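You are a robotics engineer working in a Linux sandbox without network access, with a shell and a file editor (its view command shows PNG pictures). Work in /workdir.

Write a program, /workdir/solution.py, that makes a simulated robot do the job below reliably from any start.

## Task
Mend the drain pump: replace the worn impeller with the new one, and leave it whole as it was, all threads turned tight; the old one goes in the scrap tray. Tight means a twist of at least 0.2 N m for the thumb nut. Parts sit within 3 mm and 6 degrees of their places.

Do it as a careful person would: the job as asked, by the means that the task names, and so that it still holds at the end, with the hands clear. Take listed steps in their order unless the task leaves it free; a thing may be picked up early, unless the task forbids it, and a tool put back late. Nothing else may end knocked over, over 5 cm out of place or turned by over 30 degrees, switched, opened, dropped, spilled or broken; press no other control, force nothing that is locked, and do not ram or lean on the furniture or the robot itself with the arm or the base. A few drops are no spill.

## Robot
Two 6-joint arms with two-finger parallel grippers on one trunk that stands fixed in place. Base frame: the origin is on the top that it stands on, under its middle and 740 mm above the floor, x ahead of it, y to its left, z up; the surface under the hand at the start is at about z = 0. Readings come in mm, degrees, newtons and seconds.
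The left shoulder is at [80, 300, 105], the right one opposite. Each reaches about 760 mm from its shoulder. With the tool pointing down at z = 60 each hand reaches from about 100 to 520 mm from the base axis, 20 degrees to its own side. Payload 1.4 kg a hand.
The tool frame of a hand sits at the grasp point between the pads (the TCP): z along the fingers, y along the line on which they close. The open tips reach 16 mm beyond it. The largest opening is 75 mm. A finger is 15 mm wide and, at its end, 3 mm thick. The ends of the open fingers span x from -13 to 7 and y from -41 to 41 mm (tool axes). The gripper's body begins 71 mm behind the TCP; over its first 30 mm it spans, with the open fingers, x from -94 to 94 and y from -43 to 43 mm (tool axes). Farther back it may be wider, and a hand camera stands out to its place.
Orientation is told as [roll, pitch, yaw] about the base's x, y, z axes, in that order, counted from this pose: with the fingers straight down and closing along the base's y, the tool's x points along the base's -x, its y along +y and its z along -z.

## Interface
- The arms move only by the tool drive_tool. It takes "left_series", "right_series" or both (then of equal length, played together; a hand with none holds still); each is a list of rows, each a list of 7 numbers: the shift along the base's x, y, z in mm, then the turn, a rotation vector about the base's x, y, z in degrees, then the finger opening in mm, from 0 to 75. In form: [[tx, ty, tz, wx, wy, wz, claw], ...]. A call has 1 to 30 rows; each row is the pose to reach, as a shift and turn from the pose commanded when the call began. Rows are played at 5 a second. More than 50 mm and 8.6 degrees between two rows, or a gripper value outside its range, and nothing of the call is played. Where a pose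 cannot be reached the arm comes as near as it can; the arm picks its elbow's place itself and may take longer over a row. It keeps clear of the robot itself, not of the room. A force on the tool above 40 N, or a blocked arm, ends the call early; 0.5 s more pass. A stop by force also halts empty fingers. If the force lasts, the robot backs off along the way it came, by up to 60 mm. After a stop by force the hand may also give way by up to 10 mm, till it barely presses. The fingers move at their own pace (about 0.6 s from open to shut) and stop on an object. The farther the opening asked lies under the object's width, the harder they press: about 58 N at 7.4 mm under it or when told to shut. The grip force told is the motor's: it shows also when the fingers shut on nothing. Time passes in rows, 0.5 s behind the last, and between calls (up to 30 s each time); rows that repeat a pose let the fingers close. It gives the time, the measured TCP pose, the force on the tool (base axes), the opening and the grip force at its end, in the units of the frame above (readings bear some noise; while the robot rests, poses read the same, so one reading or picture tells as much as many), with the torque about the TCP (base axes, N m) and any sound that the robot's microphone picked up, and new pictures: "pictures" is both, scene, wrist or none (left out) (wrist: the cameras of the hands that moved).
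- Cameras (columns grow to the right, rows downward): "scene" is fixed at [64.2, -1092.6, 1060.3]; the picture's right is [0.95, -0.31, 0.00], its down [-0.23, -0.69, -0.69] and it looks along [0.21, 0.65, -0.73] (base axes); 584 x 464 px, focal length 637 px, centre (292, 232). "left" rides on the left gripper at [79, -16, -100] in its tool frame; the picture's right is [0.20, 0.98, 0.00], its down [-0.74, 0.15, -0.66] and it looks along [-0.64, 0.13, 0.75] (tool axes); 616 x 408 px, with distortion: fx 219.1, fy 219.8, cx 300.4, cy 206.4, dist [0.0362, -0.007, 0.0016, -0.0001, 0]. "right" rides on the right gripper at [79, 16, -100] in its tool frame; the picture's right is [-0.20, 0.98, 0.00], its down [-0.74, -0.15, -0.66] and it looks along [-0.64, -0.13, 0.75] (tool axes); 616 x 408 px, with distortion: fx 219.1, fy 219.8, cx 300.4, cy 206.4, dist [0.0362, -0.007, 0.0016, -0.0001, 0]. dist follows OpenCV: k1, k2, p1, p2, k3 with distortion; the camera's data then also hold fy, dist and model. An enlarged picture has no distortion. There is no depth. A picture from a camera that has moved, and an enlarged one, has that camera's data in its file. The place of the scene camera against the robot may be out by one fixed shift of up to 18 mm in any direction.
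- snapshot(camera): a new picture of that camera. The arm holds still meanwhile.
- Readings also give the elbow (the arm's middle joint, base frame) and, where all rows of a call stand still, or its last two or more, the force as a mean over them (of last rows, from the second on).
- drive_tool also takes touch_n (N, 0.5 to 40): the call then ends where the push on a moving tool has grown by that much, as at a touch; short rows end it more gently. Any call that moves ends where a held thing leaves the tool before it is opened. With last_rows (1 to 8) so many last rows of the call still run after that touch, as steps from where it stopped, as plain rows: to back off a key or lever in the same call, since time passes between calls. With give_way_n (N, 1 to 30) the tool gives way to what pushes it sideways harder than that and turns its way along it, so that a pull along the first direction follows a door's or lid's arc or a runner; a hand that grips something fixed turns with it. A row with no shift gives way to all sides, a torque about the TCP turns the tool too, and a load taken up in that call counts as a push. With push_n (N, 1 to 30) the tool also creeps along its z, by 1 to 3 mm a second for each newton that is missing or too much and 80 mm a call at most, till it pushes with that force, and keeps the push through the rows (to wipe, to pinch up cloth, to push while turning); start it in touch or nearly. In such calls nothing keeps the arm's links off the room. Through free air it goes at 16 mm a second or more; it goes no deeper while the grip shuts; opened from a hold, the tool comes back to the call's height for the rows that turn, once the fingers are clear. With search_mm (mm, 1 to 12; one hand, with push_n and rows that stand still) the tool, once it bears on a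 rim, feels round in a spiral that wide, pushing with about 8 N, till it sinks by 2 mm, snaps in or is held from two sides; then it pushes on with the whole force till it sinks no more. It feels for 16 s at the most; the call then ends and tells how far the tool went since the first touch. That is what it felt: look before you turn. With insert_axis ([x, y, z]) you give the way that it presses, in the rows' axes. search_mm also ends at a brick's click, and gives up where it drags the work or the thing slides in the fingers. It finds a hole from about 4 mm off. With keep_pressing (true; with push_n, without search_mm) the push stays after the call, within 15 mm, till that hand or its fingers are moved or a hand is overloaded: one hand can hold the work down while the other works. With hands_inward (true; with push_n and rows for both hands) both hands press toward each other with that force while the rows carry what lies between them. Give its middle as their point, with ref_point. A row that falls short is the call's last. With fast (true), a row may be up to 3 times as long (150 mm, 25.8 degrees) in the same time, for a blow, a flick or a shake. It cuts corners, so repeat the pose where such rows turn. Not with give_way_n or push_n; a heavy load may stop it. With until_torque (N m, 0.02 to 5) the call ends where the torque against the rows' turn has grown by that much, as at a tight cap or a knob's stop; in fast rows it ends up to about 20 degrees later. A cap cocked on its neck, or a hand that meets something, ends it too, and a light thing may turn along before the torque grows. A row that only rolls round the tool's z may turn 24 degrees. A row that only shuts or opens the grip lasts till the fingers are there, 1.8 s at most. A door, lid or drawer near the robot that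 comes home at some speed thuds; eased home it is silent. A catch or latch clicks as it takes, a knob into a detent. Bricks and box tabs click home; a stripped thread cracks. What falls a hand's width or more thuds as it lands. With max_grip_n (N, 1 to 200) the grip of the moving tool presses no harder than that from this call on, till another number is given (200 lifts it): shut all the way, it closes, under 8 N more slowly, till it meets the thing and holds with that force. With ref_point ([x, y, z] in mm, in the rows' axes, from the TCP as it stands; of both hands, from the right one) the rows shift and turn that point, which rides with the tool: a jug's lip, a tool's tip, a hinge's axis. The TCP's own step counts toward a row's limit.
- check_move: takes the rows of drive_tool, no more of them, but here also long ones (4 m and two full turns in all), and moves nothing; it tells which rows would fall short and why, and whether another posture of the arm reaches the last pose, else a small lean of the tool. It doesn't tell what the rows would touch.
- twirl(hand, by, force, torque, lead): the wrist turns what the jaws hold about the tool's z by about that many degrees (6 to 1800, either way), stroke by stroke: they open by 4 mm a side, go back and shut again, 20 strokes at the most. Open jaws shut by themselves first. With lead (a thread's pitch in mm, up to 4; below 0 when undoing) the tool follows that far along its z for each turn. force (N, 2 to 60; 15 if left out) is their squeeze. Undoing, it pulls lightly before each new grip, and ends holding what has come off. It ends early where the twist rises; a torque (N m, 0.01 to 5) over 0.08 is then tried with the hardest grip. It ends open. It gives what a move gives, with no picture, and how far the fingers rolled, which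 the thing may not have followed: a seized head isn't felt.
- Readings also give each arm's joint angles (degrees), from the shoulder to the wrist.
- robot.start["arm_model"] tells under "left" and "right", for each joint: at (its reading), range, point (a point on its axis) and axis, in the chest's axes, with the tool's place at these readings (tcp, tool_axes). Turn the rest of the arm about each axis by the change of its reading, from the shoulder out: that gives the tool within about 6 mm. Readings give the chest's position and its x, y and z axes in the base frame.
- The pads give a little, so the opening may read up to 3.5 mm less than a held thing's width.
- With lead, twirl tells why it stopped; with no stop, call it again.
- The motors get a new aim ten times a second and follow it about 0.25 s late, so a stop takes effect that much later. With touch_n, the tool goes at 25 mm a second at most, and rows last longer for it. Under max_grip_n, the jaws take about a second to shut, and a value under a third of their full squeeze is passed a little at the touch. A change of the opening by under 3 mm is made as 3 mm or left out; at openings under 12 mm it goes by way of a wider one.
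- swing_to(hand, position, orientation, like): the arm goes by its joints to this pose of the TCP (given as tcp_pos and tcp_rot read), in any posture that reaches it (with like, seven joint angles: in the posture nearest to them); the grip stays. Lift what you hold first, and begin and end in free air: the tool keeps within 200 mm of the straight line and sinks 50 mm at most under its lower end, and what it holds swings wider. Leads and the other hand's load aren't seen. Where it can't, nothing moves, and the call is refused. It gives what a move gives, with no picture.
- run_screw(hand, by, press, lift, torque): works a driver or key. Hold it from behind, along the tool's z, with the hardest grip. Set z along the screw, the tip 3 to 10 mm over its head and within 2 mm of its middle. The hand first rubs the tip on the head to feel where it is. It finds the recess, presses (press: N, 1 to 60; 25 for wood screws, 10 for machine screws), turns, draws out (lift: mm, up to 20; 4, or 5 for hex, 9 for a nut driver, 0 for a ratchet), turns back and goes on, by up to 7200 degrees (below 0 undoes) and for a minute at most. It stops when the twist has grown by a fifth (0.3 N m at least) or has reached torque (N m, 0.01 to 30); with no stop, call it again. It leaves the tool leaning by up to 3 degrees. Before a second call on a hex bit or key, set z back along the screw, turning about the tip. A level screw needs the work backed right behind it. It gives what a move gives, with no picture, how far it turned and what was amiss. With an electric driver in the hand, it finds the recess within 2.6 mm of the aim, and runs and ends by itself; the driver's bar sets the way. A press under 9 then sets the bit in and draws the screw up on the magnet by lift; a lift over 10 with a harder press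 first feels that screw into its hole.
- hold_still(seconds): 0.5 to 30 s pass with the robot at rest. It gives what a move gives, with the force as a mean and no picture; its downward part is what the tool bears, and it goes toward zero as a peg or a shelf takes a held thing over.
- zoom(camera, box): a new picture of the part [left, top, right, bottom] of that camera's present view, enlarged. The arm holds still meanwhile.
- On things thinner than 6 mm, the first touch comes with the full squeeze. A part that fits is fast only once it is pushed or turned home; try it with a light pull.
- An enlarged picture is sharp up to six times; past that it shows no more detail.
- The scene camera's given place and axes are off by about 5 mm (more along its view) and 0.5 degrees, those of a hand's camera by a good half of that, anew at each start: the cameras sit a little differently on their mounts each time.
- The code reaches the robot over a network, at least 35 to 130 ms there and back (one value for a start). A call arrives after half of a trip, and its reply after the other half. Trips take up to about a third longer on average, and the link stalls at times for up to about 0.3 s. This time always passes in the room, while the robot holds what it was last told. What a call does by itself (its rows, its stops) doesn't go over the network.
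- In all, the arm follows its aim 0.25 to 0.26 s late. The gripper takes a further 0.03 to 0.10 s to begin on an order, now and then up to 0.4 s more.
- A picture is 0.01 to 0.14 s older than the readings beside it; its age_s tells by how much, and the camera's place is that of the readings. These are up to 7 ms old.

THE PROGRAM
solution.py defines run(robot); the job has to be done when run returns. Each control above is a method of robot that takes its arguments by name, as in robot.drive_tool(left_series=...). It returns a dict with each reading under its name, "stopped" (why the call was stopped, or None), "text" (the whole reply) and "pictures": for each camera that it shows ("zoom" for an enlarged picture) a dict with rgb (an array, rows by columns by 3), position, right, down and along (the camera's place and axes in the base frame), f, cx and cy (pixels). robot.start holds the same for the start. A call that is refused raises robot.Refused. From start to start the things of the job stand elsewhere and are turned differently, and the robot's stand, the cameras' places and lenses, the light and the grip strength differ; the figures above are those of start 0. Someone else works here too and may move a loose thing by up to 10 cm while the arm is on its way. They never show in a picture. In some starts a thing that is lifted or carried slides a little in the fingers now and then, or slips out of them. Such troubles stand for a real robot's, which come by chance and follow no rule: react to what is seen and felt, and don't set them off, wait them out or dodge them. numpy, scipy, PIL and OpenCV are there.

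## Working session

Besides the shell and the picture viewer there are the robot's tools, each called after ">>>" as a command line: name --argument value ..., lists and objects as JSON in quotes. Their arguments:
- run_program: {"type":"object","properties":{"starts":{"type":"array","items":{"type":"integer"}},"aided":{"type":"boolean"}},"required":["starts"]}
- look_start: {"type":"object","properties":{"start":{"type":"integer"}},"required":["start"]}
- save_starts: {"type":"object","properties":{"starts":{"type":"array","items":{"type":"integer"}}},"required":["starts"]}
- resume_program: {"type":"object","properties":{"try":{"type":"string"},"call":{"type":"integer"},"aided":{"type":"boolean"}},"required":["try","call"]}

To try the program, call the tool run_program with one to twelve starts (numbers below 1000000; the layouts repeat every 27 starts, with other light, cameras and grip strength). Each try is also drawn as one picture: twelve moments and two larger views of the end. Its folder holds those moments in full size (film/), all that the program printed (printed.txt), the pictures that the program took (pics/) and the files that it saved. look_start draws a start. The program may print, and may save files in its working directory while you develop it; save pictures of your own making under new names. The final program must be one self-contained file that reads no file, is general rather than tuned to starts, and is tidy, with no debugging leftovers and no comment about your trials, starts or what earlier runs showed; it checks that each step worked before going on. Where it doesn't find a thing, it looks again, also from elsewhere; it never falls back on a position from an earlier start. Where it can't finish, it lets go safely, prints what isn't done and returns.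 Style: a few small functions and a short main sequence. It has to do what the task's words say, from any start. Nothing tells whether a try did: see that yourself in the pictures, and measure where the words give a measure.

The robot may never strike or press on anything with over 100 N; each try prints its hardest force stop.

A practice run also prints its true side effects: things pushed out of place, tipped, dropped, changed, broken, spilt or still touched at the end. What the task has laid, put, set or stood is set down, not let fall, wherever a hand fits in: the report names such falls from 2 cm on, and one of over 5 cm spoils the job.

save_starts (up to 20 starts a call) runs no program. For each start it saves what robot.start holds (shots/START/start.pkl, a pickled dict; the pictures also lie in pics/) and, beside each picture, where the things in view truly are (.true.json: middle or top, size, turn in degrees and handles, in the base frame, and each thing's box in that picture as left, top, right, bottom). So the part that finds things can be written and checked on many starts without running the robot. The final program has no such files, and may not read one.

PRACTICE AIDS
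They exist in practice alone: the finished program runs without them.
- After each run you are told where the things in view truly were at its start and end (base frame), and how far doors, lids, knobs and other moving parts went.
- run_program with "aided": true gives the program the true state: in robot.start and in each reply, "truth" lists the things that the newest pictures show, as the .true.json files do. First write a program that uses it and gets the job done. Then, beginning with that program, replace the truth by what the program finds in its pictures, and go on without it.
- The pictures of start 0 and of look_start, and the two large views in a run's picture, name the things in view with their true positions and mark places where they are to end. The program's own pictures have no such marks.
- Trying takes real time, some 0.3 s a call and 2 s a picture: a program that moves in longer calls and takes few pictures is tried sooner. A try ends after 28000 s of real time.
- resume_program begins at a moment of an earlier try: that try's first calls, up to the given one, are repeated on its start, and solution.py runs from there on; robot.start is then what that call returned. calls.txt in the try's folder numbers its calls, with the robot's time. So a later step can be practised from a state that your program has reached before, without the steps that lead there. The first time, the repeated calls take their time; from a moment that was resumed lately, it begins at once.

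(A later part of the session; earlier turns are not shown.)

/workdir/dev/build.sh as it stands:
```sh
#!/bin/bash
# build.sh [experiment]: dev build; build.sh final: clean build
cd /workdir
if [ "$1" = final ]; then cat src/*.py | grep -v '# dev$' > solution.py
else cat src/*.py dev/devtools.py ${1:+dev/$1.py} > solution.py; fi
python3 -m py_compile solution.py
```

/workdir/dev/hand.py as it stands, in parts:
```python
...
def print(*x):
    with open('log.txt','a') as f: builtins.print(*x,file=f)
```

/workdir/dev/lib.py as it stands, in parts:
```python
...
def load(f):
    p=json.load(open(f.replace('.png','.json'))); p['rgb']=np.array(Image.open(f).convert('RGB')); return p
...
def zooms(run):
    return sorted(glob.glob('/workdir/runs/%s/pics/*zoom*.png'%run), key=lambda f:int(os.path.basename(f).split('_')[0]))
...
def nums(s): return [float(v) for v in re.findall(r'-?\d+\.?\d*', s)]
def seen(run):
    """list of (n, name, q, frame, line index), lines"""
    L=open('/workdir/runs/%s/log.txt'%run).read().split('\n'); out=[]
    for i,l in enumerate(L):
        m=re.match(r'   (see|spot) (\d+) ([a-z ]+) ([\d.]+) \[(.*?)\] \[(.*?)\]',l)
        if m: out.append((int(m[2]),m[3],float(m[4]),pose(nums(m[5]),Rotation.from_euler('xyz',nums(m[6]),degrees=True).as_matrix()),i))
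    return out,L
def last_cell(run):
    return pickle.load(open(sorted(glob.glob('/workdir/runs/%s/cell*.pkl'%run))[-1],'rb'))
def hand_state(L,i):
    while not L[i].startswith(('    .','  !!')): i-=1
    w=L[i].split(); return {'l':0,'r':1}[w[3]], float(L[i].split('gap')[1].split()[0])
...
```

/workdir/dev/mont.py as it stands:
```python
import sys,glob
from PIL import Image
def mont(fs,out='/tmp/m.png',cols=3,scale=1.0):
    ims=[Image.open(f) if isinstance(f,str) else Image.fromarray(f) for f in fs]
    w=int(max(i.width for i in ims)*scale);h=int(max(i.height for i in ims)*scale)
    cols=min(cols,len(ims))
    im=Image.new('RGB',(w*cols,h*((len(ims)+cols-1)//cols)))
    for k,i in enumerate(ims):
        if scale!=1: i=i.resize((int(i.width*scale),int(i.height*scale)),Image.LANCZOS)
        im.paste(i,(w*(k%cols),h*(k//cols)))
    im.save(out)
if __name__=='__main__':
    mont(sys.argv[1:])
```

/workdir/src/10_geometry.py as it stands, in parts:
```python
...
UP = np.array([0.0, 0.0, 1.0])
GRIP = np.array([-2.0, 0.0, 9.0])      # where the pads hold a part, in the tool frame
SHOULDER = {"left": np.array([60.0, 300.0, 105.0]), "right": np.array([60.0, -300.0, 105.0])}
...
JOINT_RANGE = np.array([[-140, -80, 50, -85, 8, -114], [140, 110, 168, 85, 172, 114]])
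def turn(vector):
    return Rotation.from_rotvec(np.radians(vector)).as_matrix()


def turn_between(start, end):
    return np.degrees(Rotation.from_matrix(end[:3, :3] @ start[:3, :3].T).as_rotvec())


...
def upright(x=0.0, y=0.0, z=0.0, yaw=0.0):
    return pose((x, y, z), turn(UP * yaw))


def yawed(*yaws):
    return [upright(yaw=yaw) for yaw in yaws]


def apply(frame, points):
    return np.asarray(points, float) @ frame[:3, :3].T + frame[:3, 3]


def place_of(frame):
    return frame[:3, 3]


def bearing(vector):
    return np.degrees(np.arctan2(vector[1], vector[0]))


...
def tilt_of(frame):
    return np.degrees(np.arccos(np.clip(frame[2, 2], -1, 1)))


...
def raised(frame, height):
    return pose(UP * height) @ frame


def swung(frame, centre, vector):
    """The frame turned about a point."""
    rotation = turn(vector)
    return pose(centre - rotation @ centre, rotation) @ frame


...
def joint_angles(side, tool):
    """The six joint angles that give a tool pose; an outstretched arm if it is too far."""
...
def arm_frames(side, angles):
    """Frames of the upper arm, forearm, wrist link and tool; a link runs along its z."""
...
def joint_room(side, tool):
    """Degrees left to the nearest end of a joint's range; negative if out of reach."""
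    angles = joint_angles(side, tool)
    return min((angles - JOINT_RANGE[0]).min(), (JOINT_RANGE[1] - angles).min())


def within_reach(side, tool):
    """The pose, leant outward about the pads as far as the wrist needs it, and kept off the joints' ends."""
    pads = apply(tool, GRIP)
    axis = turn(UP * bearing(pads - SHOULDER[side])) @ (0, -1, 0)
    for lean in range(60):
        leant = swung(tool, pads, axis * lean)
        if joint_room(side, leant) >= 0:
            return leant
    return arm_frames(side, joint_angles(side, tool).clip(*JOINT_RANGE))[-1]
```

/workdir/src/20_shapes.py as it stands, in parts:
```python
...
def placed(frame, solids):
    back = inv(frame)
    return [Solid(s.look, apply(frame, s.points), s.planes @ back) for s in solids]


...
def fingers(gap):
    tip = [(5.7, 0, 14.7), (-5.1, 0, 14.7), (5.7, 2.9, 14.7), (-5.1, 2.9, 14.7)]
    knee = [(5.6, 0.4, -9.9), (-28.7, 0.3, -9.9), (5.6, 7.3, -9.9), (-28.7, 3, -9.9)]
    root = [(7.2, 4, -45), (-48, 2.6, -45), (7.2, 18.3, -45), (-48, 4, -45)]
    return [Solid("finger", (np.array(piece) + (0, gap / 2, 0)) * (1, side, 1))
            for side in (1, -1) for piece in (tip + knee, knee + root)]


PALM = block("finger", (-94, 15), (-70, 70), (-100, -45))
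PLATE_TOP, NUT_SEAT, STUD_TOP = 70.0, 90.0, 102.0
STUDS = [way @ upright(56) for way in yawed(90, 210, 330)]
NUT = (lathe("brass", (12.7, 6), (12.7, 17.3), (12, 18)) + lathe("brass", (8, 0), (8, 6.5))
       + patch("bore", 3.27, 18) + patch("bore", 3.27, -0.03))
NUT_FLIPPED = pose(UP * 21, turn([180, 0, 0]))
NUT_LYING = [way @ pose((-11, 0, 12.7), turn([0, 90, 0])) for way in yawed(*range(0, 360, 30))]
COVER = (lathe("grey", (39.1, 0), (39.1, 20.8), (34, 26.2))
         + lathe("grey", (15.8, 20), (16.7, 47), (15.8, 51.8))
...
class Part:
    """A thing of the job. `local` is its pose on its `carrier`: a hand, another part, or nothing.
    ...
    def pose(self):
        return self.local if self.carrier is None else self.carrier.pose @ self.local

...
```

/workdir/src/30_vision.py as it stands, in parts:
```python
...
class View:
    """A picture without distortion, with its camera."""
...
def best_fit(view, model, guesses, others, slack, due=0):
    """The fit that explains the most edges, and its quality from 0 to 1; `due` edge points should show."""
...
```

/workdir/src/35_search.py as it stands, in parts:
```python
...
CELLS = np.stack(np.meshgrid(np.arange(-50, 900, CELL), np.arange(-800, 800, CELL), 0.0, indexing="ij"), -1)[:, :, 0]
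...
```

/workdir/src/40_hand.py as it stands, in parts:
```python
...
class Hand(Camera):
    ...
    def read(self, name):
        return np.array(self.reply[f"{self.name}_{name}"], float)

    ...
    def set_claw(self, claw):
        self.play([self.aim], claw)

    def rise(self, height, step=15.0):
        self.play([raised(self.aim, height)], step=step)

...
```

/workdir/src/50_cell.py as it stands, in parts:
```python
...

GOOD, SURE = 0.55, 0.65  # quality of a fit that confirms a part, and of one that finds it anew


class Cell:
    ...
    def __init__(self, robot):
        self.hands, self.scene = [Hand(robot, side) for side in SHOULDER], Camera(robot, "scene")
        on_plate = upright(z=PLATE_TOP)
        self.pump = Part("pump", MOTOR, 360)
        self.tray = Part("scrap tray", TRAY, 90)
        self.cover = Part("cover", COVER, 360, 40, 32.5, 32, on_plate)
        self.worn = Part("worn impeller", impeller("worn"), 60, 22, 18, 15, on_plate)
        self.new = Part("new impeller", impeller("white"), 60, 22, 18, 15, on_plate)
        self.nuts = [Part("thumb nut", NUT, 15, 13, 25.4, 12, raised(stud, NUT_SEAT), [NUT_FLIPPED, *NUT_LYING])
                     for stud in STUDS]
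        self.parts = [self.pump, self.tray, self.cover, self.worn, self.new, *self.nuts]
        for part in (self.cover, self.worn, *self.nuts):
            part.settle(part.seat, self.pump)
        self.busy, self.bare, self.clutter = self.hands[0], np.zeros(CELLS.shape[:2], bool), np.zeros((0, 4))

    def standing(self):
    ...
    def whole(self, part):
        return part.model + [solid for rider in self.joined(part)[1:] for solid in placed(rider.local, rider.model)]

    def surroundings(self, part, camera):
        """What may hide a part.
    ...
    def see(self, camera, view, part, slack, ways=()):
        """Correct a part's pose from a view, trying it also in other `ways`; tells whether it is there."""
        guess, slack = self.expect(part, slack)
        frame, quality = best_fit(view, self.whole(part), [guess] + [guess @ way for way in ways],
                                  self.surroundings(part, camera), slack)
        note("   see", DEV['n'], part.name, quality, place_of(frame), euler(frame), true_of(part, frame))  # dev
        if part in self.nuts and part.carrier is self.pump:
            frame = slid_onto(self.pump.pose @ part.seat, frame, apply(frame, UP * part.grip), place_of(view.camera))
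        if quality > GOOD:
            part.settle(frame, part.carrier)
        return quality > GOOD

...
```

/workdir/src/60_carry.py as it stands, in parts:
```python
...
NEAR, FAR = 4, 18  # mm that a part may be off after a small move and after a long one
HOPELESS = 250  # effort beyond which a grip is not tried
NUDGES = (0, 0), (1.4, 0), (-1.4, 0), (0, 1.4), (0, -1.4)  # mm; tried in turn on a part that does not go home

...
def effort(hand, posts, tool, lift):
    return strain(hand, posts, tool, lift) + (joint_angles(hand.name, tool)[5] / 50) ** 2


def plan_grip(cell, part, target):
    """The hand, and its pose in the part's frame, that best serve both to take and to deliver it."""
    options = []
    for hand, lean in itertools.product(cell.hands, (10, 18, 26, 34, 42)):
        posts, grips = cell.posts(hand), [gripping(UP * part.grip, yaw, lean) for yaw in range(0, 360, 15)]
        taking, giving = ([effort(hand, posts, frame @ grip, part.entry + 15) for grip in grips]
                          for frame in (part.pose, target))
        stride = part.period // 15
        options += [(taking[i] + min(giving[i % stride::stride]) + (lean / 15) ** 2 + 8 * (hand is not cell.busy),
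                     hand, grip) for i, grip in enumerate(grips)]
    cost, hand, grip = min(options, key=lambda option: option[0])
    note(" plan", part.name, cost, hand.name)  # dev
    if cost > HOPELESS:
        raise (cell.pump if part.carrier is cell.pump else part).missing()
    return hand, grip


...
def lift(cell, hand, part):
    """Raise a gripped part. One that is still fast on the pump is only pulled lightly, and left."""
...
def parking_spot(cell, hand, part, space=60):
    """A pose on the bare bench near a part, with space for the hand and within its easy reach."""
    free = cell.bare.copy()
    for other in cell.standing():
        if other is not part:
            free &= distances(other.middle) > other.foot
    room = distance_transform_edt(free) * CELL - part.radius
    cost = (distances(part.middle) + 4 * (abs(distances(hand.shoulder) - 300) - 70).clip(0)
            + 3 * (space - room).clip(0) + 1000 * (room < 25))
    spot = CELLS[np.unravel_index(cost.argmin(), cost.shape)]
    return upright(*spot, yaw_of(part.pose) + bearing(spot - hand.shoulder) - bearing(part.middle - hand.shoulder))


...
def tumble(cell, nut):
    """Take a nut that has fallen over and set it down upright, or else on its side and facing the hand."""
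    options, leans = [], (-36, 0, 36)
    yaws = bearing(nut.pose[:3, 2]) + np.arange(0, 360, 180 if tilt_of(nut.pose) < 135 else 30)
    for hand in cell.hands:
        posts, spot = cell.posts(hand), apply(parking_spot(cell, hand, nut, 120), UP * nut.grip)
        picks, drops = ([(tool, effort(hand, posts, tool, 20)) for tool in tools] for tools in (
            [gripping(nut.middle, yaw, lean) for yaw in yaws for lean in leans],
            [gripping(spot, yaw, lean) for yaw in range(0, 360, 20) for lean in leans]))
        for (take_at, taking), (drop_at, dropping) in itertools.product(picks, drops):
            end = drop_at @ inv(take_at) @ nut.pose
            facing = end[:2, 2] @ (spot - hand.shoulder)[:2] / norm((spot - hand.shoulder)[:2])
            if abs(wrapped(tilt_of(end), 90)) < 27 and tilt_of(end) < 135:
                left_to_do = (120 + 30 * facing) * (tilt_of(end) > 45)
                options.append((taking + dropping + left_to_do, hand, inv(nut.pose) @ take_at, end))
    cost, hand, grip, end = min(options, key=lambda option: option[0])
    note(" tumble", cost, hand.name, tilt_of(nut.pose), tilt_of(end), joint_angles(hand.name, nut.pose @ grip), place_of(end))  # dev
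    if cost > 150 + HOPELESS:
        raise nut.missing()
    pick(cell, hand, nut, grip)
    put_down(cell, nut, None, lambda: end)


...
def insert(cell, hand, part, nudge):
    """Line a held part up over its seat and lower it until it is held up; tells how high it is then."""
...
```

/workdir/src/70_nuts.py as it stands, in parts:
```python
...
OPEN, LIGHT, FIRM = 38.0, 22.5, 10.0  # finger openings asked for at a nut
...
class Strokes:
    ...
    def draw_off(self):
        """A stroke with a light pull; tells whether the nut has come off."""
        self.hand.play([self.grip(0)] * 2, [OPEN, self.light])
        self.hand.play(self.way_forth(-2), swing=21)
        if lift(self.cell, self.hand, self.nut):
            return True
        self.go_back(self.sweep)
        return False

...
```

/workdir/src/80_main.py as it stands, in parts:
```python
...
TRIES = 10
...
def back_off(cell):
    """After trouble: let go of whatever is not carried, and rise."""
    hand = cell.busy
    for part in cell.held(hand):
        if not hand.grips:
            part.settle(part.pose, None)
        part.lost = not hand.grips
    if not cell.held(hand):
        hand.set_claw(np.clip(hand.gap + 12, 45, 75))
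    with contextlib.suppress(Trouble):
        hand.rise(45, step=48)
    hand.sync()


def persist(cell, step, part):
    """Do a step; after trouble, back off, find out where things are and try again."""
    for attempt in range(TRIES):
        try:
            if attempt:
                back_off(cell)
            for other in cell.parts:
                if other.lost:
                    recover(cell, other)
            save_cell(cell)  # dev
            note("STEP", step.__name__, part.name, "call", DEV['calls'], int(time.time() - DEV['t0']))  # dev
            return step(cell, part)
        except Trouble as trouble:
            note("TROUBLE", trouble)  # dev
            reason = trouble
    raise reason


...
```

```bash
cd /workdir && python3 - <<'E'
import sys
sys.path.insert(0,'dev'); from ed import *
sub('10_geometry','''    """The pose, leant outward about the pads as far as the wrist needs it, and kept off the joints' ends."""
    pads = apply(tool, GRIP)
    axis = turn(UP * bearing(pads - SHOULDER[side])) @ (0, -1, 0)
    for lean in range(60):
        leant = swung(tool, pads, axis * lean)
        if joint_room(side, leant) >= 0:
            return leant
    return arm_frames(side, joint_angles(side, tool).clip(*JOINT_RANGE))[-1]
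''','''    """The pose, leant outward about the pads as far as elbow and wrist need it, and kept off the joints' ends."""
    pads = apply(tool, GRIP)
    axis = turn(UP * bearing(pads - SHOULDER[side])) @ (0, -1, 0)
    for lean in range(60):
        angles = joint_angles(side, swung(tool, pads, axis * lean))
        if angles[2] >= JOINT_RANGE[0, 2] and angles[3] <= JOINT_RANGE[1, 3]:
            break
    return arm_frames(side, angles.clip(*JOINT_RANGE))[-1]
''')
sub('60_carry','(joint_angles(hand.name, tool)[5] / 50) ** 2','abs(joint_angles(hand.name, tool)[5] / 45) ** 3')
sub('80_main','hand.rise(45, step=48)','hand.rise(np.clip(240 - hand.aim[2, 3], 0, 45), step=48)')
sub('70_nuts','''        if lift(self.cell, self.hand, self.nut):
            return True
''','''        if lift(self.cell, self.hand, self.nut):
            self.hand.set_claw(FIRM)
            return True
''')
E
grep -nE 'STEP|TROUBLE|spot|candidate|see .*nut|tumble' runs/040_start140/log.txt | sed -n '/spot 2[0-4][0-9] thumb/,$p' | head -60 | cut -c1-200; cat dev/show.py; python3 dev/show.py 040_start140 fit222 fit228 fit236 fit244 fit254 fit255
```

```text
1148:   spot 222 thumb nut 0.63 [ 448.  -412.4   14.8] [  94.2   85.1 -117.4] (439, -407, 12, -1, 161)
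1151:   candidate [ 435. -425.    0.] 0.4
1152:   spot 223 thumb nut 0.07 [ 435.6 -408.    19.6] [180.    0.    0.2] (439, -407, 12, -1, 161)
1155:   candidate [ 425. -410.    0.] 0.31
1156:   spot 224 thumb nut 0.49 [ 441.4 -398.7   11.6] [ 91.2  85.  -60.6] (439, -407, 12, -1, 161)
1159:   candidate [ 570. -270.    0.] 0.38
1160:   spot 225 thumb nut 0.26 [ 566.7 -287.7    9. ] [-86.6  85.    1.3] (511, -328, 99, -139, 0)
1161:   candidate [-10. 350.   0.] 0.3
1162:   spot 226 thumb nut 0.12 [-18.4 349.5  22.7] [ 178.4   90.  -154.2] (442, -260, 99, -168, 0)
1176:   candidate [ 430. -410.    0.] 0.56
1177:   spot 227 thumb nut 0.71 [ 424.5 -416.9   16.8] [-176.7   89.9 -117. ] (439, -407, 12, -1, 161)
1178:STEP mount thumb nut call 721 1798
1179: tumble 169.54 right 90.09 90.09 [-36.6  32.1 100.3  52.1 125.8  82.3] [ 319.7 -561.9   13. ]
1183:   see 228 thumb nut 0.33 [ 448.3 -396.7   26.1] [-89.3  85.  150.2] (439, -407, 12, -1, 161)
1184:TROUBLE the thumb nut is not where it should be
1189:   see 229 thumb nut 0.14 [ 419.6 -353.4   96.2] [  -0.6   -0.2 -136.1] (439, -407, 12, -1, 161)
1190:   see 229 thumb nut 0.09 [ 419.4 -353.2   98.6] [  -0.6   -0.2 -136.1] (439, -407, 12, -1, 161)
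1191:   candidate [ 435. -415.    0.] 0.35
1192:   spot 230 thumb nut 0.61 [ 439.4 -407.1   21.5] [-179.9    0.2   -1.4] (439, -407, 12, -1, 161)
1195:   candidate [ 430. -420.    0.] 0.36
1196:   spot 231 thumb nut 0.47 [ 442.5 -414.3   23.5] [-179.7    0.1   -0.6] (439, -407, 12, -1, 161)
1199:   candidate [ 425. -410.    0.] 0.31
1200:   spot 232 thumb nut 0.46 [ 441.6 -398.5   11.6] [-172.1   89.9   37.3] (439, -407, 12, -1, 161)
1203:   candidate [ 570. -270.    0.] 0.37
1204:   spot 233 thumb nut 0.27 [ 574.8 -284.    20.7] [-80.6  84.9   6.9] (511, -328, 99, -139, 0)
1205:   candidate [ -5. 350.   0.] 0.3
1206:   spot 234 thumb nut 0.12 [ -2.1 357.7  13.9] [-0.1 -0.  -0.1] (442, -260, 99, -168, 0)
1220:   candidate [ 430. -410.    0.] 0.56
1221:   spot 235 thumb nut 0.72 [ 430.7 -406.3    4.3] [ 0.3 -0.  -0.3] (439, -407, 12, -1, 161)
1222:STEP mount thumb nut call 753 1842
1227:   see 236 thumb nut 0.44 [ 432.9 -414.3    7.1] [ 0.2 -0.1 -0.3] (439, -407, 12, -1, 161)
1228:TROUBLE the thumb nut is not where it should be
1233:   see 237 thumb nut 0.03 [ 418.7 -352.9   95. ] [  -1.     0.1 -135.9] (439, -407, 12, -1, 161)
1234:   see 237 thumb nut 0.07 [ 418.8 -352.9  101.1] [  -1.     0.1 -135.9] (439, -407, 12, -1, 161)
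1235:   candidate [ 430. -415.    0.] 0.62
1236:   spot 238 thumb nut 0.5 [ 445.2 -403.3   15.5] [  18.2   89.8 -130. ] (439, -407, 12, -1, 161)
1237:   candidate [645. 340.   0.] 0.4
1238:   spot 239 thumb nut 0.34 [649.6 332.9  29.3] [  7.9  90.  127.8] (442, -260, 99, -168, 0)
1239:   candidate [630. 280.   0.] 0.32
1240:   spot 240 thumb nut 0.36 [639.1 277.9   7.5] [-0.   0.1 -0. ] (442, -260, 99, -168, 0)
1243:   candidate [ 430. -420.    0.] 0.4
1244:   spot 241 thumb nut 0.61 [ 451.9 -418.5   13.7] [  88.4   84.8 -117.5] (439, -407, 12, -1, 161)
1247:   candidate [ 420. -410.    0.] 0.33
1248:   spot 242 thumb nut 0.47 [ 440.1 -398.2   12.5] [-168.8   89.9   40.2] (439, -407, 12, -1, 161)
1251:   candidate [ 570. -270.    0.] 0.39
1252:   spot 243 thumb nut 0.32 [ 574.2 -283.9   21.1] [-0.3 89.5 88. ] (511, -328, 99, -139, 0)
1266:   candidate [ 430. -410.    0.] 0.57
1267:   spot 244 thumb nut 0.71 [ 424.4 -417.    17. ] [ 176.    89.9 -124.1] (439, -407, 12, -1, 161)
1268:STEP mount thumb nut call 786 1888
1269: tumble 172.1 right 90.1 90.1 [-36.6  32.3 100.   52.5 125.7  81.9] [ 319.7 -561.9   13. ]
1273:   see 245 thumb nut 0.22 [ 434.6 -416.7   11.6] [ 168.4   89.9 -133. ] (439, -407, 12, -1, 161)
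1274:TROUBLE the thumb nut is not where it should be
1279:   see 246 thumb nut 0.19 [ 420.  -353.9   96.2] [  -0.6   -0.3 -136.2] (439, -407, 12, -1, 161)
1280:   see 246 thumb nut 0.14 [ 419.8 -353.7   99.1] [  -0.6   -0.2 -136.2] (439, -407, 12, -1, 161)
1283:   candidate [ 430. -420.    0.] 0.37
1284:   spot 247 thumb nut 0.58 [ 452.  -418.6   13.5] [-157.4   89.9   -5. ] (439, -407, 12, -1, 161)
1287:   candidate [ 420. -410.    0.] 0.31
1288:   spot 248 thumb nut 0.42 [ 438.8 -401.1   14.8] [ -5.   89.9 177. ] (439, -407, 12, -1, 161)
1291:   candidate [ 570. -270.    0.] 0.39
1292:   spot 249 thumb nut 0.37 [ 570.9 -281.8   23.2] [-179.5   -0.2    5.1] (511, -328, 99, -139, 0)
# show.py run name name ... : montage of pics / fits
import sys,glob; sys.path.insert(0,'/workdir/dev')
from mont import mont
from PIL import Image
import numpy as np
run=sys.argv[1]; ims=[]
for n in sys.argv[2:]:
    if n.startswith('@'): run=n[1:]; continue
    f=glob.glob('/workdir/runs/%s/%s*'%(run,n if n.startswith(('fit','film')) else 'pics/'+n)); f=[x for x in f if x.endswith(('png','jpg'))][0]
    im=Image.open(f).convert('RGB'); ims.append(np.array(im.resize((560,int(560*im.size[1]/im.size[0])))))
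h=max(i.shape[0] for i in ims); ims=[np.pad(i,((0,h-i.shape[0]),(0,0),(0,0))) for i in ims]
mont(ims,cols=min(3,len(ims)))
```

View /tmp/m.png

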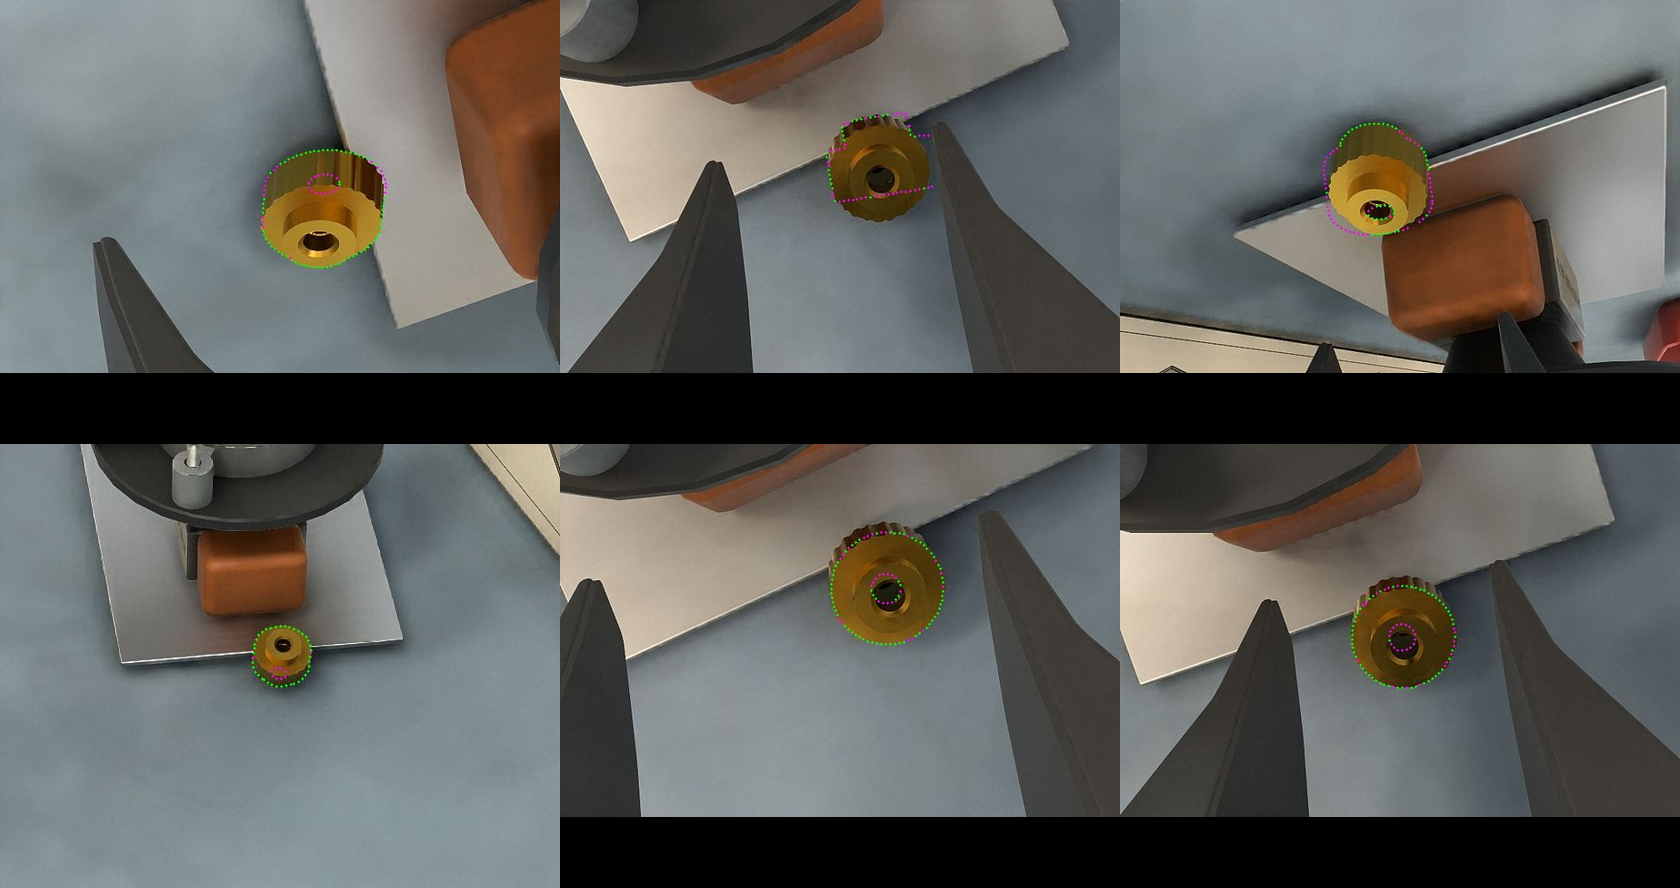

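```bash
cd /workdir && python3 - <<'E'
import sys
sys.path.insert(0,'dev'); from ed import *
sub('20_shapes','''NUT_LYING = [way @ pose((-11, 0, 12.7), turn([0, 90, 0])) for way in yawed(*range(0, 360, 30))]
''','''NUT_FALLEN = ([NUT_FLIPPED]
              + [way @ pose((-11, 0, 12.7), turn([0, 90, 0])) for way in yawed(*range(0, 360, 30))]
              + [way @ pose((-4, 0, 22), turn([0, 162, 0])) for way in yawed(*range(0, 360, 45))])
''')
sub('50_cell','''        self.nuts = [Part("thumb nut", NUT, 15, 13, 25.4, 12, raised(stud, NUT_SEAT), [NUT_FLIPPED, *NUT_LYING])
                     for stud in STUDS]
''','''        self.nuts = [Part("thumb nut", NUT, 15, 13, 25.4, 12, raised(stud, NUT_SEAT), NUT_FALLEN) for stud in STUDS]
''')
sub('50_cell','''        frame, quality = best_fit(view, self.whole(part), [guess] + [guess @ way for way in ways],
                                  self.surroundings(part, camera), slack)
''','''        guesses = [guess] + [guess @ way for way in ways]
        if part.carrier is None and norm(turn_between(guess, part.pose)) > 6:
            guesses.append(part.pose)  # it may lean on something
        frame, quality = best_fit(view, self.whole(part), guesses, self.surroundings(part, camera), slack)
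''')
E
cat > /tmp/t1.py <<'E'
exec(open('/workdir/dev/lib.py').read())
import glob
NUTP=Part("thumb nut", NUT, 15, 13, 25.4, 12, None, NUT_FALLEN)
def respot(run, only=None):
    S,L=seen(run); Z=zooms(run); data=last_cell(run)
    for n,name,q,frame,i in S:
        if name!='thumb nut' or not L[i].startswith('   spot'): continue
        if only and n not in only: continue
        tr=L[i].split('(')[-1]
        t=nums(tr) if '(' in L[i] else None
        if not t or norm(np.array(t[:2])-frame[:2,3])>40: continue
        j=i
        while not L[j].startswith('   candidate'): j-=1
        place=np.array(nums(L[j])[:3])
        p=load(Z[n-1]); scene=p['rgb'].shape[0]==464 or abs(p['position'][2]-1060)<60
        h,gap=hand_state(L,i); c=data['cams'][2 if scene else h]; v=View(p,c['correction'])
        body=[] if scene else placed(v.camera@inv(c['mount']@c['correction']),fingers(gap)+PALM)
        size=NUTP.radius*v.f/norm(place-place_of(v.camera))
        f,qq=best_fit(v,NUT,[upright(*place)@a for a in NUTP.attitudes],body,(12,12,2,8),due=.9*size)
        print(run,n,'scene' if scene else 'hand ','old %.2f tilt %3.0f'%(q,tilt_of(frame)),' new %.2f tilt %3.0f'%(qq,tilt_of(f)),apply(f,UP*9).round(),f[:3,2].round(2),'true',t,flush=True)
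for run in sys.argv[1:]:
    respot(run, range(222,256) if run=='040_start140' else None)
E
python3 /tmp/t1.py 040_start140 $(cd runs; grep -l 'spot [0-9]* thumb nut' 03[2-9]_*/log.txt 040_*/log.txt | xargs -n1 dirname | grep -v 040_start140)
```

```text
040_start140 222 hand  old 0.63 tilt  90  new 0.77 tilt 162 [ 441. -408.   14.] [ 0.2  0.2 -0.9] true [439.0, -407.0, 12.0, -1.0, 161.0]
040_start140 223 hand  old 0.07 tilt 180  new 0.26 tilt 162 [ 441. -415.   15.] [-0.3  0.  -0.9] true [439.0, -407.0, 12.0, -1.0, 161.0]
040_start140 224 hand  old 0.49 tilt  90  new 0.74 tilt 161 [ 434. -405.   10.] [ 0.   0.3 -0.9] true [439.0, -407.0, 12.0, -1.0, 161.0]
040_start140 227 scene old 0.71 tilt  90  new 0.73 tilt 162 [ 431. -406.   17.] [ 0.   0.3 -0.9] true [439.0, -407.0, 12.0, -1.0, 161.0]
040_start140 230 hand  old 0.61 tilt 180  new 0.74 tilt 162 [ 439. -407.   15.] [ 0.   0.3 -0.9] true [439.0, -407.0, 12.0, -1.0, 161.0]
040_start140 231 hand  old 0.47 tilt 180  new 0.47 tilt 180 [ 442. -414.   14.] [-0.  0. -1.] true [439.0, -407.0, 12.0, -1.0, 161.0]
040_start140 232 hand  old 0.46 tilt  90  new 0.72 tilt 161 [ 435. -405.   10.] [ 0.   0.3 -0.9] true [439.0, -407.0, 12.0, -1.0, 161.0]
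040_start140 235 scene old 0.72 tilt   0  new 0.73 tilt 162 [ 431. -406.   17.] [ 0.   0.3 -0.9] true [439.0, -407.0, 12.0, -1.0, 161.0]
040_start140 238 hand  old 0.50 tilt  90  new 0.71 tilt 162 [ 439. -407.   14.] [ 0.   0.3 -0.9] true [439.0, -407.0, 12.0, -1.0, 161.0]
040_start140 241 hand  old 0.61 tilt  90  new 0.65 tilt 162 [ 442. -414.   15.] [-0.   0.3 -0.9] true [439.0, -407.0, 12.0, -1.0, 161.0]
040_start140 242 hand  old 0.47 tilt  90  new 0.71 tilt 161 [ 435. -406.   10.] [ 0.   0.3 -0.9] true [439.0, -407.0, 12.0, -1.0, 161.0]
040_start140 244 scene old 0.71 tilt  90  new 0.73 tilt 162 [ 431. -406.   17.] [ 0.   0.3 -0.9] true [439.0, -407.0, 12.0, -1.0, 161.0]
040_start140 247 hand  old 0.58 tilt  90  new 0.60 tilt 162 [ 443. -414.   14.] [ 0.   0.3 -0.9] true [439.0, -407.0, 12.0, -1.0, 161.0]
040_start140 248 hand  old 0.42 tilt  90  new 0.70 tilt 161 [ 434. -406.   10.] [ 0.   0.3 -0.9] true [439.0, -407.0, 12.0, -1.0, 161.0]
040_start140 251 scene old 0.69 tilt  90  new 0.73 tilt 162 [ 431. -406.   18.] [-0.   0.3 -0.9] true [439.0, -407.0, 12.0, -1.0, 161.0]
040_start140 254 hand  old 0.65 tilt 180  new 0.76 tilt 162 [ 440. -406.   15.] [ 0.   0.3 -0.9] true [439.0, -407.0, 12.0, -1.0, 161.0]
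032_start0 122 hand  old 0.89 tilt   0  new 0.91 tilt   0 [ 346. -347.    9.] [0. 0. 1.] true [346.0, -347.0, 9.0, -150.0, 0.0]
032_start16 117 hand  old 0.82 tilt   1  new 0.83 tilt   1 [125.  86.   3.] [ 0. -0.  1.] true [127.0, 69.0, 9.0, 149.0, 0.0]
032_start9 186 hand  old 0.83 tilt   1  new 0.81 tilt   1 [109.  77.  18.] [ 0. -0.  1.] true [101.0, 67.0, 9.0, -3.0, 0.0]
033_start56 118 hand  old 0.79 tilt   2  new 0.79 tilt   2 [157.   7.  19.] [-0.  0.  1.] true [158.0, 40.0, 9.0, -4.0, 0.0]
033_start72 132 hand  old 0.80 tilt   1  new 0.80 tilt   1 [ 471. -127.    2.] [0. 0. 1.] true [472.0, -109.0, 9.0, 102.0, 0.0]
033_start76 69 hand  old 0.74 tilt 180  new 0.74 tilt 180 [ 317. -445.    7.] [-0. -0. -1.] true [319.0, -444.0, 9.0, 19.0, 180.0]
033_start85 157 hand  old 0.72 tilt   1  new 0.72 tilt   1 [193.  77.   5.] [-0. -0.  1.] true [187.0, 68.0, 9.0, -30.0, 0.0]
037_start100 106 hand  old 0.89 tilt   1  new 0.90 tilt   1 [212. -53.  11.] [ 0. -0.  1.] true [215.0, -56.0, 9.0, 162.0, 0.0]
037_start100 174 hand  old 0.83 tilt   0  new 0.83 tilt   0 [129. -16.  15.] [ 0. -0.  1.] true [133.0, -13.0, 9.0, -179.0, 0.0]
037_start110 123 hand  old 0.66 tilt   1  new 0.77 tilt   2 [114. -44.  23.] [-0.  0.  1.] true [116.0, -14.0, 9.0, -28.0, 0.0]
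037_start110 169 hand  old 0.82 tilt   1  new 0.82 tilt   1 [162.  17.  18.] [-0.  0.  1.] true [153.0, 41.0, 9.0, 8.0, 0.0]
037_start79 119 hand  old 0.53 tilt  90  new 0.56 tilt 162 [ 390. -475.   28.] [ 0.2 -0.2 -0.9] true [383.0, -453.0, 9.0, -167.0, 0.0]
037_start79 122 hand  old 0.66 tilt   1  new 0.66 tilt   1 [ 282. -187.   18.] [-0.  0.  1.] true [257.0, -202.0, 9.0, -102.0, 0.0]
037_start79 160 hand  old 0.68 tilt   2  new 0.68 tilt   2 [ 330. -423.   17.] [-0. -0.  1.] true [303.0, -436.0, 9.0, 170.0, 0.0]
037_start79 162 hand  old 0.68 tilt   2  new 0.68 tilt   2 [ 388. -476.   21.] [-0.  0.  1.] true [383.0, -453.0, 9.0, -167.0, 0.0]
040_start148 149 hand  old 0.92 tilt   1  new 0.92 tilt   1 [337. 257.   4.] [ 0. -0.  1.] true [339.0, 257.0, 9.0, -166.0, 0.0]
040_start151 146 hand  old 0.92 tilt   1  new 0.92 tilt   1 [ 69. -89.  16.] [ 0. -0.  1.] true [81.0, -87.0, 9.0, -28.0, 0.0]
040_start151 147 hand  old 0.84 tilt   1  new 0.84 tilt   1 [ 66. -89.  14.] [0. 0. 1.] true [81.0, -87.0, 9.0, -28.0, 0.0]
040_start151 148 hand  old 0.85 tilt   1  new 0.85 tilt   1 [ 65. -89.  14.] [0. 0. 1.] true [81.0, -87.0, 9.0, -28.0, 0.0]
040_start151 149 hand  old 0.83 tilt   1  new 0.83 tilt   1 [ 63. -89.  12.] [ 0. -0.  1.] true [81.0, -87.0, 9.0, -28.0, 0.0]
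040_start151 150 hand  old 0.81 tilt   1  new 0.81 tilt   1 [ 62. -89.  12.] [0. 0. 1.] true [81.0, -87.0, 9.0, -28.0, 0.0]
040_start151 151 hand  old 0.76 tilt   1  new 0.76 tilt   1 [ 61. -90.  11.] [0. 0. 1.] true [81.0, -87.0, 9.0, -28.0, 0.0]
040_start151 152 hand  old 0.33 tilt 179  new 0.33 tilt 179 [189.  20.  12.] [-0. -0. -1.] true [217.0, -5.0, 99.0, 9.0, 0.0]
040_start151 153 hand  old 0.85 tilt   1  new 0.85 tilt   1 [ 396. -140.   10.] [-0. -0.  1.] true [392.0, -145.0, 9.0, -68.0, 0.0]
040_start151 207 hand  old 0.79 tilt   1  new 0.79 tilt   1 [ 71. -74.   5.] [0. 0. 1.] true [81.0, -87.0, 9.0, -28.0, 0.0]
040_start151 208 hand  old 0.76 tilt   1  new 0.76 tilt   1 [ 69. -72.   3.] [0. 0. 1.] true [81.0, -87.0, 9.0, -28.0, 0.0]
040_start151 210 hand  old 0.78 tilt   1  new 0.78 tilt   1 [ 71. -75.   5.] [0. 0. 1.] true [81.0, -87.0, 9.0, -28.0, 0.0]
040_start151 211 hand  old 0.78 tilt   1  new 0.78 tilt   1 [ 69. -72.   2.] [0. 0. 1.] true [81.0, -87.0, 9.0, -28.0, 0.0]
040_start151 213 hand  old 0.79 tilt   1  new 0.79 tilt   1 [ 71. -74.   5.] [0. 0. 1.] true [81.0, -87.0, 9.0, -28.0, 0.0]
040_start151 214 hand  old 0.80 tilt   1  new 0.80 tilt   1 [ 69. -72.   2.] [0. 0. 1.] true [81.0, -87.0, 9.0, -28.0, 0.0]
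040_start151 216 hand  old 0.78 tilt   1  new 0.78 tilt   1 [ 71. -74.   5.] [0. 0. 1.] true [81.0, -87.0, 9.0, -28.0, 0.0]
040_start151 217 hand  old 0.78 tilt   1  new 0.78 tilt   1 [ 69. -72.   2.] [ 0. -0.  1.] true [81.0, -87.0, 9.0, -28.0, 0.0]
040_start151 219 hand  old 0.80 tilt   1  new 0.80 tilt   1 [ 71. -74.   5.] [0. 0. 1.] true [81.0, -87.0, 9.0, -28.0, 0.0]
```

```bash
cd /workdir && python3 - <<'E'
import sys
sys.path.insert(0,'dev'); from ed import *
sub('60_carry','''HOPELESS = 250  # effort beyond which a grip is not tried
''','')
sub('60_carry','if cost > HOPELESS:','if cost > cell.effort_limit:')
sub('60_carry','if cost > 150 + HOPELESS:','if cost > 150 + cell.effort_limit:')
sub('50_cell','''finds it anew
''','''finds it anew
AWKWARD = 250  # effort beyond which the program rather looks again than tries a grip
''')
sub('50_cell','''        self.busy, self.bare, self.clutter = self.hands[0], np.zeros(CELLS.shape[:2], bool), np.zeros((0, 4))
''','''        self.bare, self.clutter = np.zeros(CELLS.shape[:2], bool), np.zeros((0, 4))
        self.busy, self.effort_limit = self.hands[0], AWKWARD
''')
sub('80_main','''    for attempt in range(TRIES):
        try:
''','''    for attempt in range(TRIES):
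        cell.effort_limit = AWKWARD * (1 + attempt / 2)
        try:
''')
sub('60_carry','''            + 3 * (space - room).clip(0) + 1000 * (room < 25))''','''            + 2 * (170 - CELLS[..., 0]).clip(0) + 3 * (space - room).clip(0) + 1000 * (room < 25))''')
E
dev/build.sh && echo ok
```

```text
ok
```

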